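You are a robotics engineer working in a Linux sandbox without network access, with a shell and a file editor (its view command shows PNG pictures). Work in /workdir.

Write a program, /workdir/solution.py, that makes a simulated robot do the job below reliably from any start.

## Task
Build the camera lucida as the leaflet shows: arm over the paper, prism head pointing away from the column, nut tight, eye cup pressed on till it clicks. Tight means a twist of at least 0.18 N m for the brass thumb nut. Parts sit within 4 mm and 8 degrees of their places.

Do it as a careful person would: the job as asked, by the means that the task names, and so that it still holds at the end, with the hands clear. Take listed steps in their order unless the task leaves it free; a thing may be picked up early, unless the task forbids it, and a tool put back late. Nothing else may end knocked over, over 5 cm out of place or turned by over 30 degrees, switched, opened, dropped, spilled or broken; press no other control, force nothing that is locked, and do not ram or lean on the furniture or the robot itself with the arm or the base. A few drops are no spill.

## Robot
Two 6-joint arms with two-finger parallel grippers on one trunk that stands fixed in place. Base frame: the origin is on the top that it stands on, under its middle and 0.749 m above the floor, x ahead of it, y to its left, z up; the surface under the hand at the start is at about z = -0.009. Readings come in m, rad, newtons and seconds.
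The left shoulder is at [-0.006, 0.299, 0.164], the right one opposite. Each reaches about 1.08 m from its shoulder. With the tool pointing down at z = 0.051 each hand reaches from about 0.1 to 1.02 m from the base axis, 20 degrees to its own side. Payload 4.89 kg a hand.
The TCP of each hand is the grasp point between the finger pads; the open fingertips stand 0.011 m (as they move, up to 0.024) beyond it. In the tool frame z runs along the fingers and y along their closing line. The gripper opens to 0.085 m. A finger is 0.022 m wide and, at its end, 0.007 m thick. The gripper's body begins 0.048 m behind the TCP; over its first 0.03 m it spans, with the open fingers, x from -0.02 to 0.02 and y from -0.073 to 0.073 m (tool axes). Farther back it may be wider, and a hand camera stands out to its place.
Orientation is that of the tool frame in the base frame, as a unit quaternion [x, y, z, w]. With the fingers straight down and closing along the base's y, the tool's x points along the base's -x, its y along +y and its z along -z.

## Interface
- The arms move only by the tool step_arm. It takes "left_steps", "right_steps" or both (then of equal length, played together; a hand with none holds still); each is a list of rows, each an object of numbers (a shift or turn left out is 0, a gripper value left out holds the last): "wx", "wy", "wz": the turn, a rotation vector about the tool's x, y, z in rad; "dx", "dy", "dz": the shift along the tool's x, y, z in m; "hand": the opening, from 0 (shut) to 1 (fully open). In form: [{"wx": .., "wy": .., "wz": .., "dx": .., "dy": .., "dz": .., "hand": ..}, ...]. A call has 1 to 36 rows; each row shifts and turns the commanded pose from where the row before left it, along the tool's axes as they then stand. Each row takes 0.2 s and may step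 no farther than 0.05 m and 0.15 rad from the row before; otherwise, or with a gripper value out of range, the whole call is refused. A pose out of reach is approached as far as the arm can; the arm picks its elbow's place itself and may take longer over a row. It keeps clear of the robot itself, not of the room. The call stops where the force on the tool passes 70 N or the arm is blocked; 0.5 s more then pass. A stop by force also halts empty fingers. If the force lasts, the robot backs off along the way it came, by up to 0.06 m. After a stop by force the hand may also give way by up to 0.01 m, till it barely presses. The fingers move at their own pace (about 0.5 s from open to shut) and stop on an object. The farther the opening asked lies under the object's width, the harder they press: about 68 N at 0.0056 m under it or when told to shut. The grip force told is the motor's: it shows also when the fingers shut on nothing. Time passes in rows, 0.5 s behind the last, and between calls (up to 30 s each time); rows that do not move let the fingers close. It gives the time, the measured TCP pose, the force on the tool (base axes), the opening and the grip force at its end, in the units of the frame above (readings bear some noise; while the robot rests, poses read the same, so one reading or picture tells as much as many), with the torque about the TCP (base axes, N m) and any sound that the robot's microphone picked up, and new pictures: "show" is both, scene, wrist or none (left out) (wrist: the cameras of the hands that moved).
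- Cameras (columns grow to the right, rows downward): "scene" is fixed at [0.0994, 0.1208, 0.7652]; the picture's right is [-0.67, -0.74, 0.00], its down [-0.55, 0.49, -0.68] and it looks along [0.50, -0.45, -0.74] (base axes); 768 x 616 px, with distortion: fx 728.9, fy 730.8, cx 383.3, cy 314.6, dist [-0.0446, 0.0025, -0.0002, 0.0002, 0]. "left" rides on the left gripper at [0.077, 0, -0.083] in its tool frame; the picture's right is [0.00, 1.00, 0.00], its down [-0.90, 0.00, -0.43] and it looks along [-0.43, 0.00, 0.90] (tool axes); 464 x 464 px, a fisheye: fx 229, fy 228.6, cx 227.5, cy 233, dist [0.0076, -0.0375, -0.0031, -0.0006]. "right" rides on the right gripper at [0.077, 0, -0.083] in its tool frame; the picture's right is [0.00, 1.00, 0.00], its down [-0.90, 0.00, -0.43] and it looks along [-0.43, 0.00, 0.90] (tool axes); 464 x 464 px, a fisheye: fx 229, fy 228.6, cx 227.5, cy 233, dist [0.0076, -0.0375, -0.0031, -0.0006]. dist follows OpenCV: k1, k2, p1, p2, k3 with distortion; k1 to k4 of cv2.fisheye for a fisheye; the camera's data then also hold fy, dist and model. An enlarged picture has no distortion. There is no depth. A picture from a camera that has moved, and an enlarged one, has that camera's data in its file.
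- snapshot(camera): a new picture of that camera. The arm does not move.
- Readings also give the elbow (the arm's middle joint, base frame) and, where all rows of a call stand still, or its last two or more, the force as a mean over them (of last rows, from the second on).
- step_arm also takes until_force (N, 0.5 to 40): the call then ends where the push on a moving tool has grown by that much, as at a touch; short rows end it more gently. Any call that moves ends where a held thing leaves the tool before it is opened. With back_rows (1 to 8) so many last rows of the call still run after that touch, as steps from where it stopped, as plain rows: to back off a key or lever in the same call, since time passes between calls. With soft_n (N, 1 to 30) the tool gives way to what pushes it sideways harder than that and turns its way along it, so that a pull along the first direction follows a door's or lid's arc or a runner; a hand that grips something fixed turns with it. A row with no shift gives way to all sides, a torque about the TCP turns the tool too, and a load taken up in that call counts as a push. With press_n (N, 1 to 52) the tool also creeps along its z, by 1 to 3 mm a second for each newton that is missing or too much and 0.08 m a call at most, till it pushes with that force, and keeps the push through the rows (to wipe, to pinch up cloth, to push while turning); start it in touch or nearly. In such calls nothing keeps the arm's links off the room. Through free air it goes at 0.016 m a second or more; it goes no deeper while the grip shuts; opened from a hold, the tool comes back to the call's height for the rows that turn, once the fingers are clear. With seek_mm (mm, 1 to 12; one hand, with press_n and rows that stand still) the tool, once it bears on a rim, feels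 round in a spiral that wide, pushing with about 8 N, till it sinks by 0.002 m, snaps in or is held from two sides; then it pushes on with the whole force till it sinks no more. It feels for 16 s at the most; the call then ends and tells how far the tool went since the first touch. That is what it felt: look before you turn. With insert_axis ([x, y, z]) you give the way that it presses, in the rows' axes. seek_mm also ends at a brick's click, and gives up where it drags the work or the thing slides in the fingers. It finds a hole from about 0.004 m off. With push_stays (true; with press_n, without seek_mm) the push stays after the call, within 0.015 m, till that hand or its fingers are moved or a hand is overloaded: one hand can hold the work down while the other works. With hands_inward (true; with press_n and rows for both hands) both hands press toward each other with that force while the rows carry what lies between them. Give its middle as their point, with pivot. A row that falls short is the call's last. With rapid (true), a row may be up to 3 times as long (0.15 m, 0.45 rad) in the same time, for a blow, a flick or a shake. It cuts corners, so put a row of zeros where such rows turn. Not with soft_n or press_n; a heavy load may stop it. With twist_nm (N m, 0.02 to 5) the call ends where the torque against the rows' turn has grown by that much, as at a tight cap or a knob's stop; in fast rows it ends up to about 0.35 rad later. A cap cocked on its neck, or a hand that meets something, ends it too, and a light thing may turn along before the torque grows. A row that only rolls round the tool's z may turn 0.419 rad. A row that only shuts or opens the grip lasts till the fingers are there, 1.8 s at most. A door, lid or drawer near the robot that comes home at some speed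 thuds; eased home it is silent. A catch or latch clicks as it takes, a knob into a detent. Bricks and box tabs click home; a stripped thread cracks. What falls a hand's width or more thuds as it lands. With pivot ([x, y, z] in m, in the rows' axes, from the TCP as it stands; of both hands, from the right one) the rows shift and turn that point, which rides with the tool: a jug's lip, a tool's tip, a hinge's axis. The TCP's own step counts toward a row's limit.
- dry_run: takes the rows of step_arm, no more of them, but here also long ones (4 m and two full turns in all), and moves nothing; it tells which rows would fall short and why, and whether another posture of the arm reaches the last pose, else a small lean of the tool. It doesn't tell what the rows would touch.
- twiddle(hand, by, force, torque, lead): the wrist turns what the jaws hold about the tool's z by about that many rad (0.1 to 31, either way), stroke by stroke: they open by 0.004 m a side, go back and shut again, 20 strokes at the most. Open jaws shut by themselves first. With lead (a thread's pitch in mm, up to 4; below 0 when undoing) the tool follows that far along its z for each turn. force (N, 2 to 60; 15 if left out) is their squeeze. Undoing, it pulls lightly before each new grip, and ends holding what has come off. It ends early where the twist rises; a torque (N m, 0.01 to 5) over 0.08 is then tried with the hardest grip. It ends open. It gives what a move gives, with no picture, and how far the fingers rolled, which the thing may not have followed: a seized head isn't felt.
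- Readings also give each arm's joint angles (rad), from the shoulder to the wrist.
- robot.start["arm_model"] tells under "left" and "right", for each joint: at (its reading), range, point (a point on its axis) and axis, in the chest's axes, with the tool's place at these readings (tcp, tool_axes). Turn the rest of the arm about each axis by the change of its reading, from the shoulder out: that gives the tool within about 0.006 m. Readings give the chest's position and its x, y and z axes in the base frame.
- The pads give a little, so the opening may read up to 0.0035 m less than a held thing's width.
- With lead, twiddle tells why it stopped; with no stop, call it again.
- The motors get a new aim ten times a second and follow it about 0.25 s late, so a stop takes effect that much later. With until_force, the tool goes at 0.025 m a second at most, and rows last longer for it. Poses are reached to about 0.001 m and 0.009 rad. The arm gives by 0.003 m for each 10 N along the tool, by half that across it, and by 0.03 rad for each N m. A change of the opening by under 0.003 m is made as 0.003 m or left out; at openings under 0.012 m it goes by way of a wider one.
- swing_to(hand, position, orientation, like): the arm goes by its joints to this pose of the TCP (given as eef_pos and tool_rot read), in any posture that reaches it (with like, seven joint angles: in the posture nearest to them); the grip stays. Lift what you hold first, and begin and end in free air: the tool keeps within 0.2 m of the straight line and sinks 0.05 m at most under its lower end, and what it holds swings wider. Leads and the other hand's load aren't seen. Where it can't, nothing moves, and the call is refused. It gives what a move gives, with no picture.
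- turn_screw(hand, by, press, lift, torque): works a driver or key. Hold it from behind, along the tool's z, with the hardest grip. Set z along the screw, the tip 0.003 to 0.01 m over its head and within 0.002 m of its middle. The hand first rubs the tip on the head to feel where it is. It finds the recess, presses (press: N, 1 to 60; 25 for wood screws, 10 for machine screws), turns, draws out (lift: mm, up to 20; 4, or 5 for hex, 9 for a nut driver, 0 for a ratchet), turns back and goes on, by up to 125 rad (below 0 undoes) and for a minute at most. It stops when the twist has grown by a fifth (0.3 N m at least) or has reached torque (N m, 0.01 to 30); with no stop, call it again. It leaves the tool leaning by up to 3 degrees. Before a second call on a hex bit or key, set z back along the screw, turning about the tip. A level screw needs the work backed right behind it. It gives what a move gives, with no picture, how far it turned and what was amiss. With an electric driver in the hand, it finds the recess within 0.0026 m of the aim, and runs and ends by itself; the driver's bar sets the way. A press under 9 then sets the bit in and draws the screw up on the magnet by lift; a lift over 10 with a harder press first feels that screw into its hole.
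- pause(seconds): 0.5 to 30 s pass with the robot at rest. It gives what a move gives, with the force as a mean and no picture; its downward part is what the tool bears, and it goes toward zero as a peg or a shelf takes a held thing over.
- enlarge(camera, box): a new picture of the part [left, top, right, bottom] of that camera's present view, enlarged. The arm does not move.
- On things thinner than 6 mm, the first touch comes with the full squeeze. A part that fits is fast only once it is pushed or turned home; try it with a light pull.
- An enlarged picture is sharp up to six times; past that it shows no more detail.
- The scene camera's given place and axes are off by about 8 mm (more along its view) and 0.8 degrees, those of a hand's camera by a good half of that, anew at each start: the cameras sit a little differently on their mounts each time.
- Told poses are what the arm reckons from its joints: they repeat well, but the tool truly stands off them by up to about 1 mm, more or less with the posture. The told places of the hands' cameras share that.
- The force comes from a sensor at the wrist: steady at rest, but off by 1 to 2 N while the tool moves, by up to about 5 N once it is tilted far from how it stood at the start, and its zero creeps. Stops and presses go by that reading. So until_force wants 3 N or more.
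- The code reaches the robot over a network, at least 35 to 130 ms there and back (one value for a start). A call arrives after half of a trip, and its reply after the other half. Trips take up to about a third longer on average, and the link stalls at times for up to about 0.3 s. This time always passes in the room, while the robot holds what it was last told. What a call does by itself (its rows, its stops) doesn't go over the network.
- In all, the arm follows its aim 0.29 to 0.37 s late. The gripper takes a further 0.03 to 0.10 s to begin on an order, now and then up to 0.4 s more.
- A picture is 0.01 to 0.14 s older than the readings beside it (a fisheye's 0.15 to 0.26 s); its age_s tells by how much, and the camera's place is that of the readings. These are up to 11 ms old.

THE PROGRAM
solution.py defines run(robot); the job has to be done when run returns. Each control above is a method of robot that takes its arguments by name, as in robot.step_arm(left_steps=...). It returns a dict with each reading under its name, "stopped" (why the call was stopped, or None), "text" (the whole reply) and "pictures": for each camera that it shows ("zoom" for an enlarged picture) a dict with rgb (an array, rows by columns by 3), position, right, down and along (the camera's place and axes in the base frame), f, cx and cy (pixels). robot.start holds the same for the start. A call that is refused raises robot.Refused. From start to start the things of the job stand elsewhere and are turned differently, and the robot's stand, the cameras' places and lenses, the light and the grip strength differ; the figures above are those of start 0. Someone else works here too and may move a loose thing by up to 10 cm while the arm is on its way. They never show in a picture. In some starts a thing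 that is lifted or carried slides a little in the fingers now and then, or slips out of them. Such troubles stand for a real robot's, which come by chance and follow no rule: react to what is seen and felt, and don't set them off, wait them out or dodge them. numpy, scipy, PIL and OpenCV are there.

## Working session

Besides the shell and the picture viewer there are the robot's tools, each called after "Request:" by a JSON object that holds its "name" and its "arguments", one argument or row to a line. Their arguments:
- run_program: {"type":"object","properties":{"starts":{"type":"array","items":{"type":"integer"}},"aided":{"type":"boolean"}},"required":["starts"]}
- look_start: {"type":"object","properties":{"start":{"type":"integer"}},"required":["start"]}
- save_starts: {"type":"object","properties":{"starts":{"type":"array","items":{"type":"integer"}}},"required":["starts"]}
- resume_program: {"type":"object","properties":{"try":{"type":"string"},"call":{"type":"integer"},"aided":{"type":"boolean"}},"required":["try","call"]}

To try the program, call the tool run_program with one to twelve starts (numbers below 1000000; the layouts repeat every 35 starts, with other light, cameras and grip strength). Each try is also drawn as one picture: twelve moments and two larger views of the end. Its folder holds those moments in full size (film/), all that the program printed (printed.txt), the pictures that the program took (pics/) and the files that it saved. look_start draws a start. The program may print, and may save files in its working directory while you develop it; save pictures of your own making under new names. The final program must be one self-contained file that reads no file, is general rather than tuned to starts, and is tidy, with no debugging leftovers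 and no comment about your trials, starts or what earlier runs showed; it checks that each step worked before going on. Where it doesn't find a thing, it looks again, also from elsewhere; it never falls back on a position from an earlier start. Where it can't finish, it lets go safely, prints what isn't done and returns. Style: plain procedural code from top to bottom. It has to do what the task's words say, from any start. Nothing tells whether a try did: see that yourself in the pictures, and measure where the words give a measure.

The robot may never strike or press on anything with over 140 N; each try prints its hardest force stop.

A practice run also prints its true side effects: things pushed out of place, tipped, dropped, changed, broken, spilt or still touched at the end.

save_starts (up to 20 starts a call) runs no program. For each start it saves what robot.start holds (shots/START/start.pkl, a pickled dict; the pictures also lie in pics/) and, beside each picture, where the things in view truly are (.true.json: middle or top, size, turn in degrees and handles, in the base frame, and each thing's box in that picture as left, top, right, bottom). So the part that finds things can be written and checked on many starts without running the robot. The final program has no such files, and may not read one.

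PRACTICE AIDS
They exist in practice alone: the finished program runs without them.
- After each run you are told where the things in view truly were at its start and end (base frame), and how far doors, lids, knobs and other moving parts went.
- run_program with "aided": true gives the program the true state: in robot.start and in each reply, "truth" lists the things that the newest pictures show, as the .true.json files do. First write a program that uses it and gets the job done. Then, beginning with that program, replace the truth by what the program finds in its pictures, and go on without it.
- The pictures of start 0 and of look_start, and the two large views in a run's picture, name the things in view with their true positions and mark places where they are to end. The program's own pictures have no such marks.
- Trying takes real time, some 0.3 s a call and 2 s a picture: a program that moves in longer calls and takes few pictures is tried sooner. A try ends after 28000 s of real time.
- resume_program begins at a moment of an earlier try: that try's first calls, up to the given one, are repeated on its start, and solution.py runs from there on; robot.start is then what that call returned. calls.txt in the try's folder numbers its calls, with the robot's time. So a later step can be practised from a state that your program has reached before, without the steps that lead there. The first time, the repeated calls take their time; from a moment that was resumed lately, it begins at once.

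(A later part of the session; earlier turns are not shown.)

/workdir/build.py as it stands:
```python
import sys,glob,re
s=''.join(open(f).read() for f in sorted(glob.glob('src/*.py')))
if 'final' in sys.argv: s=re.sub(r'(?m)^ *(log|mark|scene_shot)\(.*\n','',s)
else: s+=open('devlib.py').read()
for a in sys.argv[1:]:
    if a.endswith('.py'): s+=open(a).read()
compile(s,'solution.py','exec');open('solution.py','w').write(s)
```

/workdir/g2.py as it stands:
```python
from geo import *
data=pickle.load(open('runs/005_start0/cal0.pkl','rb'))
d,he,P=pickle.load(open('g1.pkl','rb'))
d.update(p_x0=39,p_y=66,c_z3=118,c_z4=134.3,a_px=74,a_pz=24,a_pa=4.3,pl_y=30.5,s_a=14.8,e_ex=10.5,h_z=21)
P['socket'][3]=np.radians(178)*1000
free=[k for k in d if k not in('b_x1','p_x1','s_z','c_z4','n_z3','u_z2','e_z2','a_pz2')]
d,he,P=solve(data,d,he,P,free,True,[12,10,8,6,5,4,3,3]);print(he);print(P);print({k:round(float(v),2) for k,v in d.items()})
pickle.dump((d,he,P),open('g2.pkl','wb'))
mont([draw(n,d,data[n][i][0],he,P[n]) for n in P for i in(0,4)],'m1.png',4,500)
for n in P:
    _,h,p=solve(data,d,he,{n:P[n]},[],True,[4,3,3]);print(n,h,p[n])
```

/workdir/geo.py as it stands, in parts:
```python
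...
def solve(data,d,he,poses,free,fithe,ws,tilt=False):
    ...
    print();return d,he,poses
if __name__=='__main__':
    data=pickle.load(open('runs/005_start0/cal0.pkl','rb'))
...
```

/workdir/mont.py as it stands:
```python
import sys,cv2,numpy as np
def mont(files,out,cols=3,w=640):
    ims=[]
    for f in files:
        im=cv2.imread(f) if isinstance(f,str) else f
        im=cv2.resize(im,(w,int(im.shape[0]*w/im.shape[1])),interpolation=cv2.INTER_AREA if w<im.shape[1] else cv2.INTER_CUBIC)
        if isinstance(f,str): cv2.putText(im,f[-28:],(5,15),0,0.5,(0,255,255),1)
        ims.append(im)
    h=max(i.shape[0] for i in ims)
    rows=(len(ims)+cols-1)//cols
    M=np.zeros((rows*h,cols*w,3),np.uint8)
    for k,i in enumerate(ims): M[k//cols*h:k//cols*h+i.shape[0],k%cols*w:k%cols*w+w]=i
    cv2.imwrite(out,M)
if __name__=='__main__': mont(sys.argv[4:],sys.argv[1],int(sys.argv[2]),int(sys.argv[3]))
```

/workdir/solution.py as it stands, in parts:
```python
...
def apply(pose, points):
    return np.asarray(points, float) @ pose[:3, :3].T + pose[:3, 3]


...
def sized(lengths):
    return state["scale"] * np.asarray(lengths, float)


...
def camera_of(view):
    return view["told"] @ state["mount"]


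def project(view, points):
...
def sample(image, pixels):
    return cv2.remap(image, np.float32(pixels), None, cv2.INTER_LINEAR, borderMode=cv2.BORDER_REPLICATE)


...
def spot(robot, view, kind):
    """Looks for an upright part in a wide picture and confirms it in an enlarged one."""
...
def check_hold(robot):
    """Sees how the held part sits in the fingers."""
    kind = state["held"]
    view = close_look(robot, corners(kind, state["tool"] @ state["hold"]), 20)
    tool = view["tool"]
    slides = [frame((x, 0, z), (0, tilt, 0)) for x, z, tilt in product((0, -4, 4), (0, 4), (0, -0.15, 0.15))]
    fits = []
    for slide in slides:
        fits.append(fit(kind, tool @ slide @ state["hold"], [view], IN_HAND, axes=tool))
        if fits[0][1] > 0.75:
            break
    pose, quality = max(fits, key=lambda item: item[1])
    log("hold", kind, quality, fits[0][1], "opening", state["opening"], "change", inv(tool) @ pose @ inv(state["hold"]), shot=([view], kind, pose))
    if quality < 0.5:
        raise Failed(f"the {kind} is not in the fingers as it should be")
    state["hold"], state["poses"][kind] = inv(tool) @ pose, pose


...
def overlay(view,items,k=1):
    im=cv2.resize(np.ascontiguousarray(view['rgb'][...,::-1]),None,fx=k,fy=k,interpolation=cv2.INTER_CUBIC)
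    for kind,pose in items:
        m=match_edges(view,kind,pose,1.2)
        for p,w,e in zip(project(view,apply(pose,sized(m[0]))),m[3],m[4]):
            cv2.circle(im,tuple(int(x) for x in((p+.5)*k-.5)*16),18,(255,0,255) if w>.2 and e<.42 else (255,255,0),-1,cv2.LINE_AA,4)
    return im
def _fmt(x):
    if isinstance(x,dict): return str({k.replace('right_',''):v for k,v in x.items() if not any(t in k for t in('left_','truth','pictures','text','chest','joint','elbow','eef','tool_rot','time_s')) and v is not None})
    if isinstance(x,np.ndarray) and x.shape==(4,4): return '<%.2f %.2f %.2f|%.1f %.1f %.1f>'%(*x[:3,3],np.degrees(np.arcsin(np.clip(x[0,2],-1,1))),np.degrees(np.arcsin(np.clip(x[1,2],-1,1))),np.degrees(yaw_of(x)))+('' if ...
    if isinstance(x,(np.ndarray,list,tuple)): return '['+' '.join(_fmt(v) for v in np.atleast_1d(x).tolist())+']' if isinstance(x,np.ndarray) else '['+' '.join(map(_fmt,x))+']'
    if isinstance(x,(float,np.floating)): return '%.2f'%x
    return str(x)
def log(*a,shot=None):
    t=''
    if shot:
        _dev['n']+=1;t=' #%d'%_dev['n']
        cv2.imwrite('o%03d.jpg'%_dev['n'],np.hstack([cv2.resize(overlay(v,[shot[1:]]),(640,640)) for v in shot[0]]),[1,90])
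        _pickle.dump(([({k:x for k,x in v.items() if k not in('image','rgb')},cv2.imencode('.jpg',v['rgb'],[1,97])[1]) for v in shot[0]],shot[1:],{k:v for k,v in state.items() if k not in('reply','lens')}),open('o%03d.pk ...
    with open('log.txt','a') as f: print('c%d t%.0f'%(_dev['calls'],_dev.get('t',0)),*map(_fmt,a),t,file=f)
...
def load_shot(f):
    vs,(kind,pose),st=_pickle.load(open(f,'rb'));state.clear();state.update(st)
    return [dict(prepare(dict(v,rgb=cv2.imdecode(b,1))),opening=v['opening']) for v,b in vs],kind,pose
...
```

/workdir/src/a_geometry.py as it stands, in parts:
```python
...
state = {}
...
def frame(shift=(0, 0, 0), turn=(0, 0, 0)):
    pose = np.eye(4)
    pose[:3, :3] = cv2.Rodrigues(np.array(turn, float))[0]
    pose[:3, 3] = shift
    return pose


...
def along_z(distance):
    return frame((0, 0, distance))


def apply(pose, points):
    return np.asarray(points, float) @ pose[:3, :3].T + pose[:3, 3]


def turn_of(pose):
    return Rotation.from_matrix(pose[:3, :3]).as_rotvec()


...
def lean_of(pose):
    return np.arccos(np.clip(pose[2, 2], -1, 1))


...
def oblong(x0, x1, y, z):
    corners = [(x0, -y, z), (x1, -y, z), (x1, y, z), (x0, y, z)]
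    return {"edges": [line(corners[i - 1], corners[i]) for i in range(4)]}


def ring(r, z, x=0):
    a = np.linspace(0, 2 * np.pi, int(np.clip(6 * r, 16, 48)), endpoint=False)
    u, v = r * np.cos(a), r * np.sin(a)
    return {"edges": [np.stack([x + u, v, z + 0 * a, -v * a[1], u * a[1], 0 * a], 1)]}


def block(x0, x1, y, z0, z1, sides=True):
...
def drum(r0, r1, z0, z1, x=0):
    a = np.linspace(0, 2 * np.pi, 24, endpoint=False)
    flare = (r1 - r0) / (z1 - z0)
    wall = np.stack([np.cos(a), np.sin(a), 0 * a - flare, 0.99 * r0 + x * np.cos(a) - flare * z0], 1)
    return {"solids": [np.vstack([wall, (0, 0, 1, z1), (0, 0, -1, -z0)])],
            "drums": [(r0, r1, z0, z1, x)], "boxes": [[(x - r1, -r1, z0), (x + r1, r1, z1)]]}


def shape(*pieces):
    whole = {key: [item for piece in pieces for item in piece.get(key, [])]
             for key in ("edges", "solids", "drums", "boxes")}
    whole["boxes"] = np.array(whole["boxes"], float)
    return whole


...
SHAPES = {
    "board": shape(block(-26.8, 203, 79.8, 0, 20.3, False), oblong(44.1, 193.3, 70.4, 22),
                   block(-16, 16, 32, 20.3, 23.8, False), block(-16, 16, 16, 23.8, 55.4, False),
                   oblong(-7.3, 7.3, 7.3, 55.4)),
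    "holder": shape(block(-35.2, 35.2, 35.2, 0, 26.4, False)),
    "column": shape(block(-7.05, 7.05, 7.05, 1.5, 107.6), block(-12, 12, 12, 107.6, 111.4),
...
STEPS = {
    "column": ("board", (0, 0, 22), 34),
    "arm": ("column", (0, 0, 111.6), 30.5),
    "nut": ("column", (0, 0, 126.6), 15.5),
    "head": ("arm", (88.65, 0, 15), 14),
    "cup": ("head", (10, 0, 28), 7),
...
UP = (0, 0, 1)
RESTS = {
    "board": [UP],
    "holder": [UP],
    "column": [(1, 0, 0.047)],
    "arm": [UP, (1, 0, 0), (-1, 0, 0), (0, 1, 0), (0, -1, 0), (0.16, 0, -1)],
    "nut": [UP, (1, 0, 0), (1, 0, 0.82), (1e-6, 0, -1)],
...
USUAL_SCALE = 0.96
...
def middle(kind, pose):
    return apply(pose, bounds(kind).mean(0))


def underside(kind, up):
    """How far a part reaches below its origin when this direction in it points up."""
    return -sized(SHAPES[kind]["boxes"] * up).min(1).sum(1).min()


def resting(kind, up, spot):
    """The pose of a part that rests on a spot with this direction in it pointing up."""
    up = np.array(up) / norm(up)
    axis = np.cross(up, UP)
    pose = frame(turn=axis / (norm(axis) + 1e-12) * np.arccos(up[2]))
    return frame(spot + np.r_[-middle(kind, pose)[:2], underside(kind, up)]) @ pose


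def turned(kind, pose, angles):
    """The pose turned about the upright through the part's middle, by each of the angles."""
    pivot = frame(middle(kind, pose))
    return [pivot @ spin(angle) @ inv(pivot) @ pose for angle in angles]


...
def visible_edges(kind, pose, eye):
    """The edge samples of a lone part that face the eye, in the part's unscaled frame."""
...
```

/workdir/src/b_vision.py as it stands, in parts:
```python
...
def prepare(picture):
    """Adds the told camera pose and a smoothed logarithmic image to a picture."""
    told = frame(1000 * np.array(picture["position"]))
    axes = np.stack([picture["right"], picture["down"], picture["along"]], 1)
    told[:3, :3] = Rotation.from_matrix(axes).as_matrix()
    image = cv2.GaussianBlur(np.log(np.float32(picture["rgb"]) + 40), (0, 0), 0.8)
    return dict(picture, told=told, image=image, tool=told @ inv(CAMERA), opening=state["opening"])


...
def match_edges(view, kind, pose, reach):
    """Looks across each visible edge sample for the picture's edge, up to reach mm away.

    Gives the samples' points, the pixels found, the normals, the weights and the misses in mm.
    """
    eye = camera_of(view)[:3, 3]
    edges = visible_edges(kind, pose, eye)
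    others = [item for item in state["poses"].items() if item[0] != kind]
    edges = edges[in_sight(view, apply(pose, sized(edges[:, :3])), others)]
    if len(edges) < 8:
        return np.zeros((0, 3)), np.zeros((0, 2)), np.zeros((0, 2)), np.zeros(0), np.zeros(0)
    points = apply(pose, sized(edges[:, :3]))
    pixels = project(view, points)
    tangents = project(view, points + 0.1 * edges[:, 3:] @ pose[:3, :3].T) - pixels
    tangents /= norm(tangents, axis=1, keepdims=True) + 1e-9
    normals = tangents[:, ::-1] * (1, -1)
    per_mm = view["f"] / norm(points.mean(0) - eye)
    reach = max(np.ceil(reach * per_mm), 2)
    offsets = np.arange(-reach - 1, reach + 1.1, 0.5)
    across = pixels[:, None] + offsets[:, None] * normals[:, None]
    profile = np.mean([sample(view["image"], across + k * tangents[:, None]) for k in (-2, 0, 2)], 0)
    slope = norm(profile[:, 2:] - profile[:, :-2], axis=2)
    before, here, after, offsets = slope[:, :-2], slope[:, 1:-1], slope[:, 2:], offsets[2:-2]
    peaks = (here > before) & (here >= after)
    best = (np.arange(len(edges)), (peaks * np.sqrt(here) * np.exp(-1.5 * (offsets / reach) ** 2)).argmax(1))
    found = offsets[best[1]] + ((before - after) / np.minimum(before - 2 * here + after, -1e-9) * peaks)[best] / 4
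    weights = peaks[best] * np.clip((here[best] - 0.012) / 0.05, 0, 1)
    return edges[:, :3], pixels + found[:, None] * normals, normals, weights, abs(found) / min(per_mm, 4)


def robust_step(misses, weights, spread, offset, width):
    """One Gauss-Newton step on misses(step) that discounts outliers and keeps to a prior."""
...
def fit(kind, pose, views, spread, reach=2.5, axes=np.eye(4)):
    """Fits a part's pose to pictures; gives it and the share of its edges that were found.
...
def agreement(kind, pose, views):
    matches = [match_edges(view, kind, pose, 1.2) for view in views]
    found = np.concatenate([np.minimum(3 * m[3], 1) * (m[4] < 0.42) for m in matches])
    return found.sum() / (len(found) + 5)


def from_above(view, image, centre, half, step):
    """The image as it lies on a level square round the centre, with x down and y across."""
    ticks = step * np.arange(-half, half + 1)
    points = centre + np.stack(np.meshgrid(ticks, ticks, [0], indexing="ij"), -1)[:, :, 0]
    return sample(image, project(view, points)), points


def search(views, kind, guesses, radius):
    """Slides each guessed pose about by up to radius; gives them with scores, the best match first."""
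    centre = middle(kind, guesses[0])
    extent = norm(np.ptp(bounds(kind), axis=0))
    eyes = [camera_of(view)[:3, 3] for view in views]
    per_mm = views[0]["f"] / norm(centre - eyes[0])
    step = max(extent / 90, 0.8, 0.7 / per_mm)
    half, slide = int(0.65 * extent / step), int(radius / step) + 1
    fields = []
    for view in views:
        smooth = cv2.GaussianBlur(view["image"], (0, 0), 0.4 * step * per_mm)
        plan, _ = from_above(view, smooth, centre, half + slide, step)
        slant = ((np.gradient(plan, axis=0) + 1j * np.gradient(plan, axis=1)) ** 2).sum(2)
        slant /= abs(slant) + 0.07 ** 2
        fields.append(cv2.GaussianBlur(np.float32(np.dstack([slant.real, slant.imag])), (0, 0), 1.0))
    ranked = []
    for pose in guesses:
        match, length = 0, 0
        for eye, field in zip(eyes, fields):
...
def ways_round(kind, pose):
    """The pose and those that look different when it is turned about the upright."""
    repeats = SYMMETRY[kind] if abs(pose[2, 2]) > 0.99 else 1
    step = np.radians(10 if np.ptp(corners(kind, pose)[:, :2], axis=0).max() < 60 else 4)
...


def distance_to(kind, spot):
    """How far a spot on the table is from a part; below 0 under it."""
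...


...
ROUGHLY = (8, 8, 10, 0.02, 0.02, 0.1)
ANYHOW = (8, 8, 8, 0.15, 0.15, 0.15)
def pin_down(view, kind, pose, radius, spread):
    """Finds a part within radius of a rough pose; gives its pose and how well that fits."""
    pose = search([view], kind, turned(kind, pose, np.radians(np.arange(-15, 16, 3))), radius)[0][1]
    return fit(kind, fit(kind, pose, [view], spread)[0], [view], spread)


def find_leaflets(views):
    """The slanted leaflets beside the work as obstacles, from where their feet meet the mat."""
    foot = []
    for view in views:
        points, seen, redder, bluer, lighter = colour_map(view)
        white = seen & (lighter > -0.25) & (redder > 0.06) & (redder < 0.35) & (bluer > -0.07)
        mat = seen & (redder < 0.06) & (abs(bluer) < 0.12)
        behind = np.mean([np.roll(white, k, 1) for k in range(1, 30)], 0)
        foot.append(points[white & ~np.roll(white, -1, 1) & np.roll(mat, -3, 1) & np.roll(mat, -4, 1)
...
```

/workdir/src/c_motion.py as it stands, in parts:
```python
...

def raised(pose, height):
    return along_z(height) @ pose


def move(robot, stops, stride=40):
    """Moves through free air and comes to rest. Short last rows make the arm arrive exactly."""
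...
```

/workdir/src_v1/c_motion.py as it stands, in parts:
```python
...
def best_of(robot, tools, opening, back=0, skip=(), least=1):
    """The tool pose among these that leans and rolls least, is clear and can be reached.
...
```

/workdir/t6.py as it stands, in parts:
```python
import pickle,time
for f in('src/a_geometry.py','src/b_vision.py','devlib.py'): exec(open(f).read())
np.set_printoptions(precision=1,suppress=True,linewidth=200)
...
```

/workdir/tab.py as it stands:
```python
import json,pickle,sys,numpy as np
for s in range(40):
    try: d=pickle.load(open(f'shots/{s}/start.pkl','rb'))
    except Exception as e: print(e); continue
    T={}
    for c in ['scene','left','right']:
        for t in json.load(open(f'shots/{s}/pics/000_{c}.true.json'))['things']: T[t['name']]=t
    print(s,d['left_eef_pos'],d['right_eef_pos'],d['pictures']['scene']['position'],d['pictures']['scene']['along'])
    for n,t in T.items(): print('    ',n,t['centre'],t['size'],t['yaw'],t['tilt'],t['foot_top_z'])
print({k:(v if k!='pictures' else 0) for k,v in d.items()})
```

View /tmp/m.jpg

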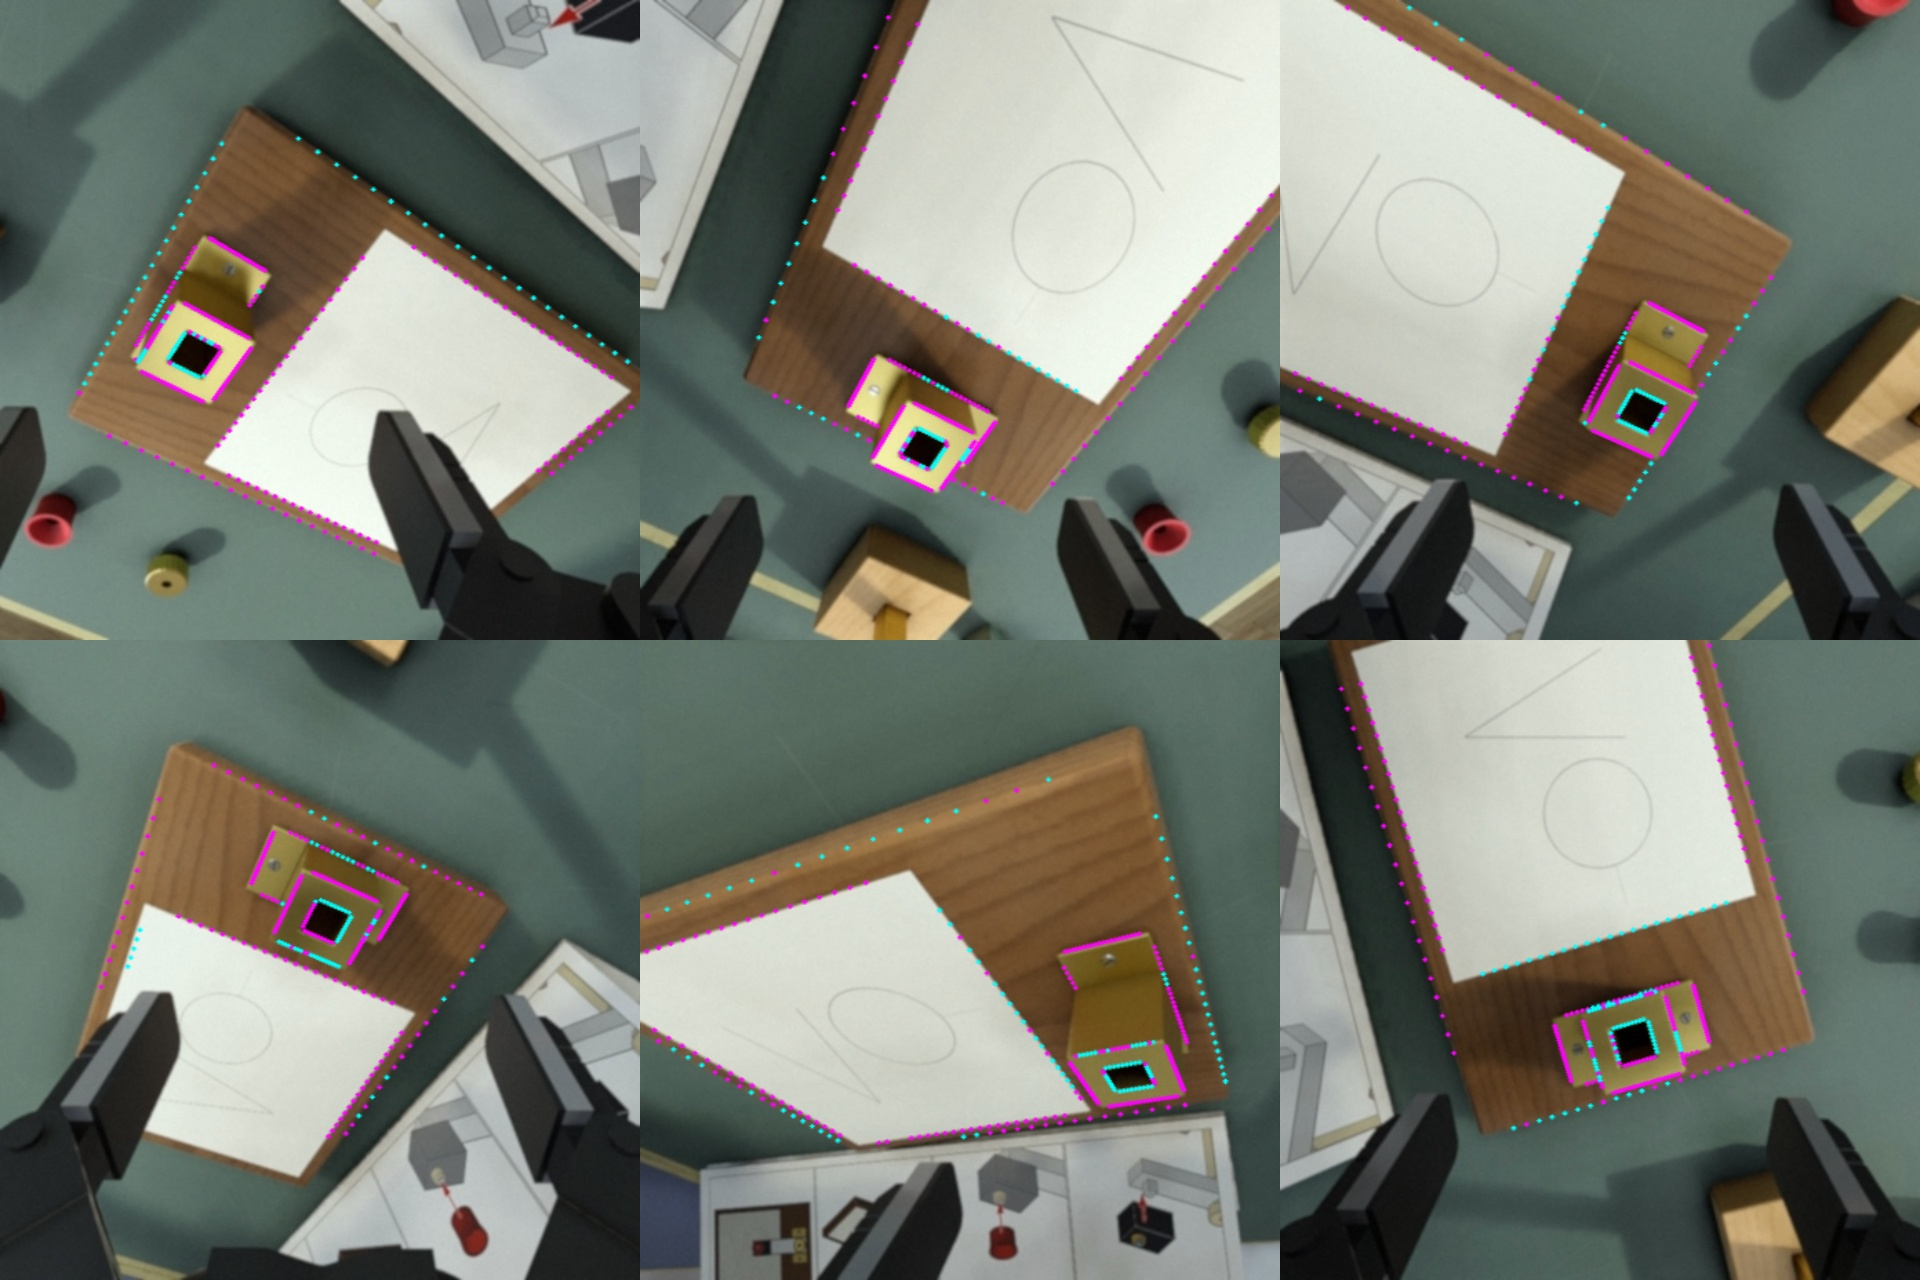

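```bash
cd /workdir && ls *.py && cat > t2.py <<'EOF'
exec(open('solution.py').read())
import re
for d in ['018_start7','017_start2','018_start1','018_start6','018_start9','017_start0']:
    n=int(re.findall(r'calib view .*#(\d+)',open('runs/%s/log.txt'%d).read())[2])
    (v,),k,p=load_shot('runs/%s/o%03d.pkl'%(d,n))
    P=apply(p,sized([(44.1,y,22) for y in np.linspace(20,60,30)]))
    px=project(v,P); t=px[-1]-px[0]; t/=norm(t); nn=t[::-1]*(1,-1)
    o=np.arange(-8,8.1,1)
    pr=sample(np.float32(v['rgb']),px[:,None]+o[:,None]*nn).mean(0)[:,2]
    print(d,v['rgb'].shape,round(v['f']/norm(P[0]-camera_of(v)[:3,3]),2),np.round(abs(np.diff(pr))).astype(int))
EOF
python3 t2.py
```

```text
base.py
build.py
devlib.py
g2.py
geo.py
mont.py
r1.py
r2.py
r3.py
solution.py
t1.py
t2.py
t3.py
t4.py
t5.py
t6.py
t7.py
t8.py
tab.py
tcal.py
018_start7 (464, 464, 3) 1.74 [ 0  0  0  0  0  2 17 45 54 31  8  2  1  1  1  0]
017_start2 (464, 464, 3) 1.77 [ 0  1  1  1  0  2 17 69 59 10  1  1  0  0  0  1]
018_start1 (464, 464, 3) 1.77 [ 0  0  0  0  0  1 11 72 53  5  1  1  0  0  0  0]
018_start6 (464, 464, 3) 2.13 [ 0  1  1  1  1  1 10 58 47  6  1  1  0  0  0  0]
018_start9 (464, 464, 3) 1.65 [ 0  0  0  0  0  0 13 54 55 16  1  2  1 10 14  5]
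017_start0 (464, 464, 3) 1.87 [ 0  0  1  0  0  0  4 94 60  2  2  1  0  1  0  0]
```

```bash
cd /workdir && wc -l t[1-8].py tab.py g2.py geo.py && grep -l "robust_step\|least_squares" *.py; cat t7.py | head -70; for k in board column arm nut head cup; do echo $k $(grep -h "examine $k 0.[6-9]" runs/01[0-9]*/log.txt | wc -l); done
```

```text
   18 t1.py
   10 t2.py
   21 t3.py
    9 t4.py
   12 t5.py
   23 t6.py
   23 t7.py
   11 t8.py
   10 tab.py
   11 g2.py
  115 geo.py
  263 total
geo.py
solution.py
import pickle,sys
exec(open('solution.py').read())
r,pose,scale=pickle.load(open('runs/013_start0/under_head.pkl','rb'))
state.update(scale=scale,mount=np.eye(4),poses={},opening=85)
print(r['rgb'].shape)
v=prepare(r); v['tool']=frame((0,0,5000))
SHAPES['head']=shape(block(-21.9,21.9,14.8,0,27.1))
best=None
for dx in range(-16,17,4):
  for dy in range(-16,17,4):
    p=frame(dx*np.array(r['right'])+dy*np.array(r['down']))@pose
    p,q=fit('head',p,[v],(8,8,8,.02,.02,.02))
    if best is None or q>best[0]: best=q,p
print(best[0]);p=best[1]
im=overlay(v,[('head',p)])
xs=np.arange(-26,26,.05);ys=np.arange(-18,18,.05)
P=np.stack(np.meshgrid(xs,ys,[0]),-1)[:,:,0]
w=sample(r['rgb'][...,::-1].copy(),project(v,apply(p,sized(P))))
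w=np.uint8(255*(w/255.)**.6)
for x in range(-25,26,5): cv2.line(w,(int((x+26)*20),0),(int((x+26)*20),719),(0,255,255),1);cv2.putText(w,str(x),(int((x+26)*20)+2,15),0,.5,(0,0,255))
for y in range(-15,16,5): cv2.line(w,(0,int((y+18)*20)),(1040,int((y+18)*20)),(0,255,255),1)
from mont import mont
mont([im,w],'m1.png',2,900)
board 17
column 18
arm 12
nut 9
head 13
cup 9
```

```bash
cd /workdir && cp -r src src_v2 && python3 - <<'EOF'
import re
p='src/b_vision.py'; s=open(p).read()
s=s.replace('''    """Adds the told camera pose and a smoothed logarithmic image to a picture."""''','''    """Adds the told camera pose and a smoothed image to a picture."""''')
s=s.replace('cv2.GaussianBlur(np.log(np.float32(picture["rgb"]) + 40), (0, 0), 0.8)','cv2.GaussianBlur(np.float32(picture["rgb"]) + 40, (0, 0), 0.7)')
s=s.replace('''    peaks = (here > before) & (here >= after)
    best = (np.arange(len(edges)), (peaks * np.sqrt(here) * np.exp(-1.5 * (offsets / reach) ** 2)).argmax(1))
''','''    peaks = (here > before) & (here >= after)
    contrast = peaks * here / profile[:, 2:-2].mean(2)
    best = (np.arange(len(edges)), (np.sqrt(contrast) * np.exp(-1.5 * (offsets / reach) ** 2)).argmax(1))
''')
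s=s.replace('weights = peaks[best] * np.clip((here[best] - 0.012) / 0.05, 0, 1)','weights = np.clip((contrast[best] - 0.012) / 0.05, 0, 1)')
s=s.replace('smooth = cv2.GaussianBlur(view["image"], (0, 0), 0.4 * step * per_mm)','smooth = cv2.GaussianBlur(np.log(view["image"]), (0, 0), 0.4 * step * per_mm)')
s=s.replace('''    pose = search([view], kind, turned(kind, pose, np.radians(np.arange(-15, 16, 3))), radius)[0][1]
    return fit(kind, fit(kind, pose, [view], spread)[0], [view], spread)
''','''    fits = []
    for height in (0, -10, 10) if spread == ROUGHLY else (0,):
        guesses = turned(kind, raised(pose, height), np.radians(np.arange(-15, 16, 3)))
        rough = search([view], kind, guesses, radius)[0][1]
        fits.append(fit(kind, fit(kind, rough, [view], spread)[0], [view], spread))
    return best_of(fits)
''')
s=s.replace('''def from_above(''','''def best_of(fits):
    return max(fits, key=lambda item: item[1])


def from_above(''')
open(p,'w').write(s)
p='src/c_motion.py'; s=open(p).read()
s=s.replace('''def raised(pose, height):
    return along_z(height) @ pose


''','')
open(p,'w').write(s)
p='src/a_geometry.py'; s=open(p).read()
s=s.replace('''def apply(''','''def raised(pose, height):
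    return along_z(height) @ pose


def apply(''',1)
open(p,'w').write(s)
EOF
python3 build.py && cat > dims.py <<'EOF'
# joint fit of a shape's dimensions to recorded pictures
import re,glob,sys,json
exec(open('solution.py').read())
MODELS=dict(
board=(lambda x0,x1,y,z,p0,p1,py,pz,fx,fy,fz,s,sz,h:shape(block(x0,x1,y,0,z,False),oblong(p0,p1,py,pz),block(-fx,fx,fy,z,fz,False),block(-s,s,s,fz,sz,False),oblong(-h,h,h,sz)),[-26.8,203,79.8,20.3,44.1,193.3,70.4,22,16,32,23.8,16,55.4,7.3]),
column=(lambda s,z0,c,z1,z2,t,z3,r,r2,z4:shape(block(-s,s,s,z0,z1),block(-c,c,c,z1,z2),block(-t,t,t,z2,z3),drum(r,r,126,141),ring(r2,z4)),[7.05,1.5,12,107.6,111.4,5.05,124.8,3,2.03,142]),
arm=(lambda x0,x1,y,z0,z1,h,pc,p,z2,q,z3:shape(block(x0,x1,y,z0,z1),oblong(-h,h,h,z1),oblong(-h,h,h,z0),block(pc-p,pc+p,p,z1+.2,z2),block(pc-q,pc+q,q,z2,z3,False)),[-14,93.4,13,.3,14.4,5.27,78.65,5.05,26.8,2.85,29]),
nut=(lambda a,z0,z1,b,z2,c,z3,h:shape(drum(a,a,z0,z1),drum(b,b,z1,z2),drum(c,c,z2,z3),ring(a,z0),ring(b,z1),ring(c,z3),ring(h,z3)),[8.2,0,5.9,13.05,15,12.1,16.1,3.33]),
head=(lambda x,y,z0,z1,e,r,z2,r2,z3,h:shape(block(-x,x,y,z0,z1),oblong(-15.3,-4.7,5.3,z0),oblong(6.4,19.6,9,z0),drum(r,r,z1,z2,e),drum(r,r2,z2,z3,e),ring(r,z2,e),ring(r2,z3,e),ring(h,z3,e)),[21.9,14.8,0,27.1,10,6.01,33.6,4.72,35,3.1]),
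cup=(lambda a,z0,z1,b,z2,h:shape(drum(a,a,z0,z1),drum(a,b,z1,z2),ring(a,z0),ring(b,z2),ring(h,z2)),[11.5,0,11.8,13.1,17,11.2]))
kind=sys.argv[1]; make,d0=MODELS[kind]; d0=np.array(d0,float)+1e-3*np.pi; d=d0.copy()
sets=[]
for r in sorted(sum((glob.glob('runs/'+g) for g in sys.argv[2:]),[])):
    L=open(r+'/log.txt').read()
    if kind=='board':
        for part in L.split('calibrated')[:-1]:
            ns=re.findall(r'calib view .*#(\d+)',part)[-7:]
            vs=[load_shot(r+'/o%03d.pkl'%int(n))[0][0] for n in ns]
            b=state['poses']['board']
            ms=[match_edges(v,kind,pin_down(v,kind,b,30,ROUGHLY)[0],.6) for v in vs]
            sets.append(dict(r=r,vs=vs,p=b,st=dict(state),x=np.zeros(13),ms=ms))
    else:
        for n in re.findall(r'examine %s 0.[6-9].*#(\d+)'%kind,L):
            vs,_,p=load_shot(r+'/o%03d.pkl'%int(n)); sets.append(dict(r=r,vs=vs,p=p,st=dict(state),x=np.zeros(6)))
sets=sets[::max(1,len(sets)//30)]
sp=np.array([20,20,20,.001,.001,.1,5,5,5,.01,.01,.01,.05] if kind=='board' else [5,5,5,.03,.03,.1])
def adopt(S,x):
    state.update(S['st'])
    if kind=='board': state['mount'],state['scale']=frame(x[6:9],x[9:12]),USUAL_SCALE+x[12]
    return S['p']@frame(x[:3],x[3:6])
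def res(S,x,pts=None):
    p=adopt(S,x)
    return np.concatenate([((project(v,apply(p,sized(m[0] if pts is None else pts[i])))-m[1])*m[2]).sum(1) for i,(v,m) in enumerate(zip(S['vs'],S['ms']))])
if kind=='board':
    for S in sets:
        for w in(20,5,2,1): S['x']+=robust_step(lambda s:res(S,S['x']+s),np.concatenate([m[3] for m in S['ms']]),sp,S['x'],w)
from scipy.spatial import cKDTree
for it in range(6):
    H=np.eye(len(d))/.3**2*len(sets)**.5; g=H@(d-d0); qs=[]
    for S in sets:
        SHAPES[kind]=make(*d); p=adopt(S,S['x']); S['ms']=[match_edges(v,kind,p,.8) for v in S['vs']]; S['q']=[agreement(kind,p,[v]) for v in S['vs']]
        r=res(S,S['x']); w=np.concatenate([m[3] for m in S['ms']])/(1+(r/.8)**2)/2**2
        A=np.stack([(res(S,S['x']+e)-r)*1e3 for e in np.diag(sp)*1e-3],1); B=[]
        for e in np.eye(len(d))*1e-4:
            SHAPES[kind]=make(*(d+e)); p=adopt(S,S['x']); pts=[]
            for v,m in zip(S['vs'],S['ms']):
                E=visible_edges(kind,p,camera_of(v)[:3,3])[:,:3]; dd,ii=cKDTree(E).query(m[0]); pts.append(np.where(dd[:,None]<1e-3,E[ii],m[0]))
            B.append((res(S,S['x'],pts)-r)*1e4)
        B=np.stack(B,1); Aa=inv(A.T@(A*w[:,None])+np.eye(len(sp))); Ab=A.T@(B*w[:,None]); ga=A.T@(w*r)+S['x']/sp
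        H+=B.T@(B*w[:,None])-Ab.T@Aa@Ab; g+=B.T@(w*r)-Ab.T@Aa@ga; S['u']=(Aa,Ab,ga); S['med']=np.median(abs(r))
    dd=-np.linalg.solve(H,g); d+=dd
    for S in sets: Aa,Ab,ga=S['u']; S['x']+=-sp*(Aa@(ga+Ab@dd))
    print(it,len(sets),'q %.3f med %.3f'%(np.mean([np.mean(S['q']) for S in sets]),np.mean([S['med'] for S in sets])),np.round(d,2).tolist())
if kind=='board':
    for S in sets:
        n=S['r'].split('start')[1]; f=glob.glob('shots/%s/pics/*scene*.true.json'%n)
        t=[t for t in json.load(open(f[0]))['things'] if t['name']=='lucida board'][0] if f else {}
        p=adopt(S,S['x']); print(S['r'][5:],_fmt(S['x'][6:9]),_fmt(1e3*S['x'][9:12]),'%.4f'%state['scale'],'z %.1f'%p[2,3],t.get('size'),t.get('foot_top_z'),_fmt(S['q']))
EOF
time python3 dims.py board '017*' '018*'
```

```text
0 7 q 0.810 med 0.353 [-26.68, 203.12, 79.78, 20.34, 44.02, 193.28, 70.31, 21.93, 16.01, 31.97, 23.89, 15.93, 55.34, 7.28]
1 7 q 0.830 med 0.333 [-26.63, 203.16, 79.8, 20.35, 44.0, 193.25, 70.27, 21.91, 16.01, 31.96, 23.92, 15.9, 55.33, 7.27]
2 7 q 0.837 med 0.324 [-26.59, 203.2, 79.84, 20.33, 43.98, 193.22, 70.25, 21.91, 16.02, 31.95, 23.94, 15.88, 55.34, 7.27]
3 7 q 0.841 med 0.324 [-26.57, 203.21, 79.86, 20.32, 43.98, 193.2, 70.24, 21.9, 16.02, 31.94, 23.95, 15.88, 55.34, 7.27]
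4 7 q 0.841 med 0.321 [-26.56, 203.22, 79.87, 20.31, 43.97, 193.19, 70.23, 21.9, 16.01, 31.94, 23.96, 15.87, 55.35, 7.27]
5 7 q 0.841 med 0.320 [-26.55, 203.23, 79.88, 20.29, 43.97, 193.19, 70.23, 21.91, 16.01, 31.94, 23.97, 15.87, 55.35, 7.27]
017_start0 [0.45 0.34 6.97] [0.63 -3.81 -4.32] 0.9272 z -8.2 [0.214, 0.149, 0.052] [-0.009, 0.043] [0.95 0.71 0.82 0.91 0.82 0.76 0.91]
017_start2 [0.09 -3.51 4.48] [8.08 -3.07 -0.37] 0.9730 z -3.1 [0.226, 0.157, 0.055] [-0.004, 0.051] [0.95 0.82 0.91 0.94 0.85 0.72 0.76]
018_start1 [-0.94 3.91 -6.60] [1.09 2.04 5.16] 0.9726 z -5.7 [0.225, 0.157, 0.055] [-0.006, 0.048] [0.94 0.91 0.88 0.93 0.90 0.70 0.94]
018_start5 [2.34 -2.28 1.50] [-1.41 0.61 5.08] 0.9367 z -7.2 [0.216, 0.15, 0.053] [-0.008, 0.044] [0.96 0.76 0.93 0.96 0.85 0.76 0.92]
018_start6 [-1.54 1.23 -10.47] [3.97 -4.00 3.72] 0.9456 z -4.9 [0.218, 0.152, 0.053] [-0.005, 0.048] [0.94 0.83 0.81 0.93 0.92 0.83 0.83]
018_start7 [2.39 -3.22 -0.87] [0.81 7.79 -19.73] 0.9890 z -4.2 [0.227, 0.158, 0.055] [-0.004, 0.051] [0.91 0.57 0.82 0.76 0.53 0.49 0.72]
018_start9 [4.51 1.65 -1.53] [3.74 2.72 3.13] 0.9207 z -6.9 [0.212, 0.148, 0.052] [-0.008, 0.044] [0.90 0.76 0.83 0.95 0.91 0.92 0.90]
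real	0m16.254s
user	0m16.156s
sys	0m0.254s
```

```bash
cd /workdir && cat >> dims.py <<'EOF'
        if len(sets)<4:
            for v in S['vs']:
                p2,q=fit('board',p,[v],(2,2,2,.001,.001,.01)); print('    ',_fmt(v['tool']),_fmt(p2[:3,3]-p[:3,3]),_fmt(1e3*turn_of(p2@inv(p))),'%.2f'%q)
EOF
python3 dims.py board '018_start7' '017_start0' | tail -17
```

```text
5 2 q 0.802 med 0.380 [-26.82, 203.0, 80.06, 20.27, 43.98, 193.13, 70.5, 21.51, 16.07, 32.04, 24.08, 15.94, 55.66, 7.27]
017_start0 [0.64 0.52 7.17] [1.43 -4.90 -2.30] 0.9238 z -8.1 [0.214, 0.149, 0.052] [-0.009, 0.043] [0.94 0.70 0.80 0.93 0.83 0.86 0.93]
     <590.40 -395.45 187.39|0.2 0.1 167.9>v [-0.04 -0.10 0.01] [-0.10 -0.01 -0.73] 0.89
     <590.69 -395.74 87.24|-0.3 -0.0 -54.3>v [-0.20 0.34 -0.56] [-0.28 0.22 4.22] 0.73
     <590.72 -395.81 88.13|0.2 0.1 -145.9>v [0.15 0.07 -0.05] [-0.20 0.07 1.76] 0.85
     <590.50 -395.49 87.31|0.1 -0.1 121.8>v [-0.14 0.13 -0.01] [-0.03 -0.08 -0.99] 0.97
     <590.90 -395.33 88.74|-0.1 0.1 30.8>v [-0.07 -0.05 0.11] [-0.34 0.03 -0.55] 0.87
     <595.39 -372.54 81.18|-5.9 -28.0 77.7>v [0.25 0.19 0.32] [-0.25 -0.31 0.36] 0.80
     <609.74 -399.25 83.03|-22.4 4.4 168.1>v [0.05 -0.05 -0.14] [-0.15 -0.20 -1.86] 0.96
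018_start7 [2.50 -3.16 -0.92] [0.86 7.29 -17.17] 0.9864 z -4.1 [0.227, 0.158, 0.055] [-0.004, 0.051] [0.89 0.68 0.86 0.76 0.64 0.62 0.79]
     <634.47 -313.25 210.79|-0.1 0.3 177.5>v [0.22 -0.05 -0.14] [-0.20 -0.09 -0.28] 0.92
     <665.72 -314.71 109.65|0.1 -0.5 -45.1>v [-0.30 0.21 -0.78] [0.19 -0.41 4.09] 0.75
     <665.80 -314.70 110.63|-0.2 0.4 -136.8>v [0.03 0.32 -0.09] [-0.09 -0.15 3.61] 0.93
     <665.53 -315.09 110.57|0.0 0.1 131.4>v [-0.05 -0.03 0.30] [0.05 -0.13 -0.22] 0.84
     <665.85 -314.36 109.41|0.1 0.0 39.9>v [0.16 -0.02 -0.12] [0.22 -0.29 -2.97] 0.64
     <666.94 -290.54 104.37|-1.5 -28.8 87.0>v [-0.36 -0.15 -0.22] [0.17 -0.48 -2.67] 0.75
     <685.70 -315.45 106.11|-22.7 1.0 177.4>v [-0.04 0.08 0.06] [-0.00 -0.29 -0.61] 0.79
```

```bash
cd /workdir && python3 - <<'EOF'
p='src/a_geometry.py'; s=open(p).read()
s=s.replace('''block(-26.8, 203, 79.8, 0, 20.3, False), oblong(44.1, 193.3, 70.4, 22),
                   block(-16, 16, 32, 20.3, 23.8, False), block(-16, 16, 16, 23.8, 55.4, False),''','''block(-26.6, 203.2, 79.9, 0, 20.3, False), oblong(44, 193.2, 70.25, 21.9),
                   block(-16, 16, 32, 20.3, 24, False), block(-15.9, 15.9, 15.9, 24, 55.4, False),''')
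s=s.replace('''def resting(kind, up, spot):
    """The pose of a part that rests on a spot with this direction in it pointing up."""
    up = np.array(up) / norm(up)
    axis = np.cross(up, UP)
    pose = frame(turn=axis / (norm(axis) + 1e-12) * np.arccos(up[2]))
    return frame(spot + np.r_[-middle(kind, pose)[:2], underside(kind, up)]) @ pose
''','''def set_on(kind, pose, spot):
    """The pose shifted till the part rests on the spot."""
    return frame(spot - np.r_[middle(kind, pose)[:2], pose[2, 3] - underside(kind, pose[2, :3])]) @ pose


def resting(kind, up, spot):
    """The pose of a part that rests on a spot with this direction in it pointing up."""
    axis = np.cross(up, UP)
    return set_on(kind, frame(turn=axis / (norm(axis) + 1e-12) * np.arccos(up[2] / norm(up))), spot)
''')
open(p,'w').write(s)
p='src/b_vision.py'; s=open(p).read()
s=s.replace('abs(found) / min(per_mm, 4)','abs(found) / np.clip(per_mm, 2.4, 4)')
s=s.replace('''def find_leaflets(''','''def recognise(views, kind, spot, radius):
    """Finds a part near a spot, however it lies; gives its pose and how well that fits.

    The poses in which it rests on a level top are tried first, then ever finer tilts of the best.
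    """
    floors = [np.r_[spot[:2], state["table"] + sized(height)]
              for thing, height in ((None, 0), ("board", 22), ("holder", 28))
              if not thing or distance_to(thing, spot) < radius]
    guesses = [pose for floor, up in product(floors, RESTS[kind]) for pose in ways_round(kind, resting(kind, up, floor))]
    chance, ranked, fits = np.random.default_rng(0), [], []
    for wobble in (0.4, 0.25, 0.15, 0.08, 0):
        fresh = sorted(search(views, kind, guesses, radius), key=lambda item: -item[0] * item[2] ** 0.5)
        fits += [fit(kind, fit(kind, item[1], views, ANYHOW)[0], views, ANYHOW) for item in fresh[:6]]
        log("recognise", wobble, [f[0] for f in fresh[:6]], [f[1] for f in fits[-6:]])
        if best_of(fits)[1] > 0.75:
            break
        guesses = [set_on(kind, frame(turn=chance.normal(0, wobble, 3) * (1, 1, 0.4)) @ item[1], floor)
                   for item, floor, _ in product(fresh[:25], floors, range(30))]
    return best_of(fits)


def find_leaflets(''')
open(p,'w').write(s)
EOF
python3 build.py && cat > tdrop.py <<'EOF'
import glob,sys,time,pickle
exec(open('solution.py').read())
cv2.setNumThreads(1)
V='-v' in sys.argv
def log(*a,**k):
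    if V: print('     ',*map(_fmt,a))
def unp(vs): return [dict(prepare(dict(v,rgb=cv2.imdecode(b,1))),opening=v['opening']) for v,b in vs]
def one(f):
    D=pickle.load(open(f,'rb')); state.clear(); state.update(D['state']); k=D['kind']; vs=unp(D['views']); t=time.time()
    for o in STEPS:
        if list(STEPS).index(o)<list(STEPS).index(k): state['poses'].pop(o,None)
    p,q=recognise(vs,k,D['spot'],45); T=D['truth']
    print(f[9:],'q %.2f'%q,'err',_fmt(middle(k,p)-1e3*np.array(T['centre'])),'tilt %.0f'%np.degrees(lean_of(p)),T['tilt'],'%.0fs'%(time.time()-t),flush=True)
    cv2.imwrite('/tmp/d_%s_%s.jpg'%(k,f.split('start')[1].split('/')[0]),np.hstack([overlay(v,[(k,p)]) for v in vs]))
if __name__=='__main__':
    import multiprocessing as mp
    fs=sorted(glob.glob('runs/*_start%s/drop_%s.pkl'%tuple(sys.argv[1:3])),key=lambda f:f.split('drop')[1])
    list(map(one,fs)) if V else mp.Pool(2).map(one,fs,1)
EOF
export OMP_NUM_THREADS=1 OPENBLAS_NUM_THREADS=1; time python3 tdrop.py '*' '*'
```

```text
start5/drop_arm.pkl q 0.85 err [-0.04 0.67 0.06] tilt 89 90 4s
start1/drop_arm.pkl q 0.81 err [-0.41 0.61 0.64] tilt 89 90 4s
start9/drop_arm.pkl q 0.86 err [-0.59 0.33 0.03] tilt 168 168 4s
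start5/drop_column.pkl q 0.82 err [0.19 -0.16 1.73] tilt 88 87 2s
start6/drop_arm.pkl q 0.89 err [0.14 -0.63 -0.12] tilt 16 15 16s
start1/drop_column.pkl q 0.78 err [0.98 -0.33 0.25] tilt 88 87 2s
start9/drop_column.pkl q 0.77 err [-0.23 0.40 -0.08] tilt 88 87 2s
start6/drop_column.pkl q 0.81 err [-0.48 -0.83 -0.21] tilt 103 103 8s
start5/drop_cup.pkl q 0.95 err [0.50 -0.60 0.99] tilt 83 83 1s
start6/drop_cup.pkl q 0.92 err [-0.06 -0.83 -0.63] tilt 83 83 1s
start1/drop_cup.pkl q 0.96 err [-0.21 0.02 0.23] tilt 0 0 1s
start9/drop_cup.pkl q 0.97 err [-0.30 0.12 0.35] tilt 0 0 1s
start5/drop_head.pkl q 0.84 err [0.05 -0.21 1.27] tilt 1 0 3s
start1/drop_head.pkl q 0.83 err [0.23 0.34 0.44] tilt 90 90 3s
start6/drop_head.pkl q 0.87 err [-0.13 -1.40 -0.38] tilt 145 146 31s
start5/drop_nut.pkl q 0.91 err [-0.36 -0.24 1.67] tilt 0 0 2s
start6/drop_nut.pkl q 0.94 err [0.15 -0.40 -0.38] tilt 41 41 2s
start1/drop_nut.pkl q 0.90 err [-0.19 0.60 0.35] tilt 0 0 2s
start9/drop_head.pkl q 0.74 err [36.51 -24.39 -12.48] tilt 90 123 58s
real	1m26.511s
user	2m26.397s
sys	0m0.202s
```

View /tmp/d_head_9.jpg

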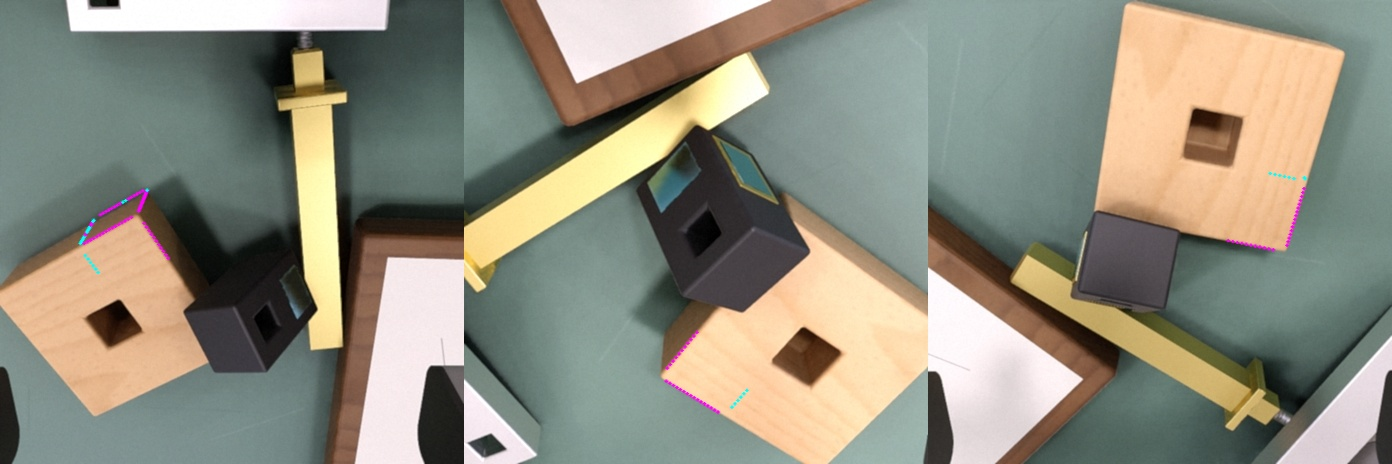

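```bash
cd /workdir && python3 tdrop.py 9 head -v
```

```text
      recognise 0.40 [0.31 0.29 0.27 0.26 0.27 0.26] [0.47 0.41 0.38 0.40 0.74 0.55]
      recognise 0.25 [0.38 0.38 0.37 0.32 0.33 0.30] [0.41 0.41 0.55 0.49 0.47 0.41]
      recognise 0.15 [0.47 0.48 0.46 0.45 0.44 0.45] [0.67 0.53 0.68 0.67 0.68 0.67]
      recognise 0.08 [0.50 0.49 0.49 0.49 0.48 0.47] [0.67 0.68 0.68 0.67 0.68 0.67]
      recognise 0 [0.50 0.50 0.50 0.50 0.50 0.50] [0.68 0.67 0.68 0.68 0.67 0.67]
start9/drop_head.pkl q 0.74 err [36.51 -24.39 -12.48] tilt 90 123 57s
```

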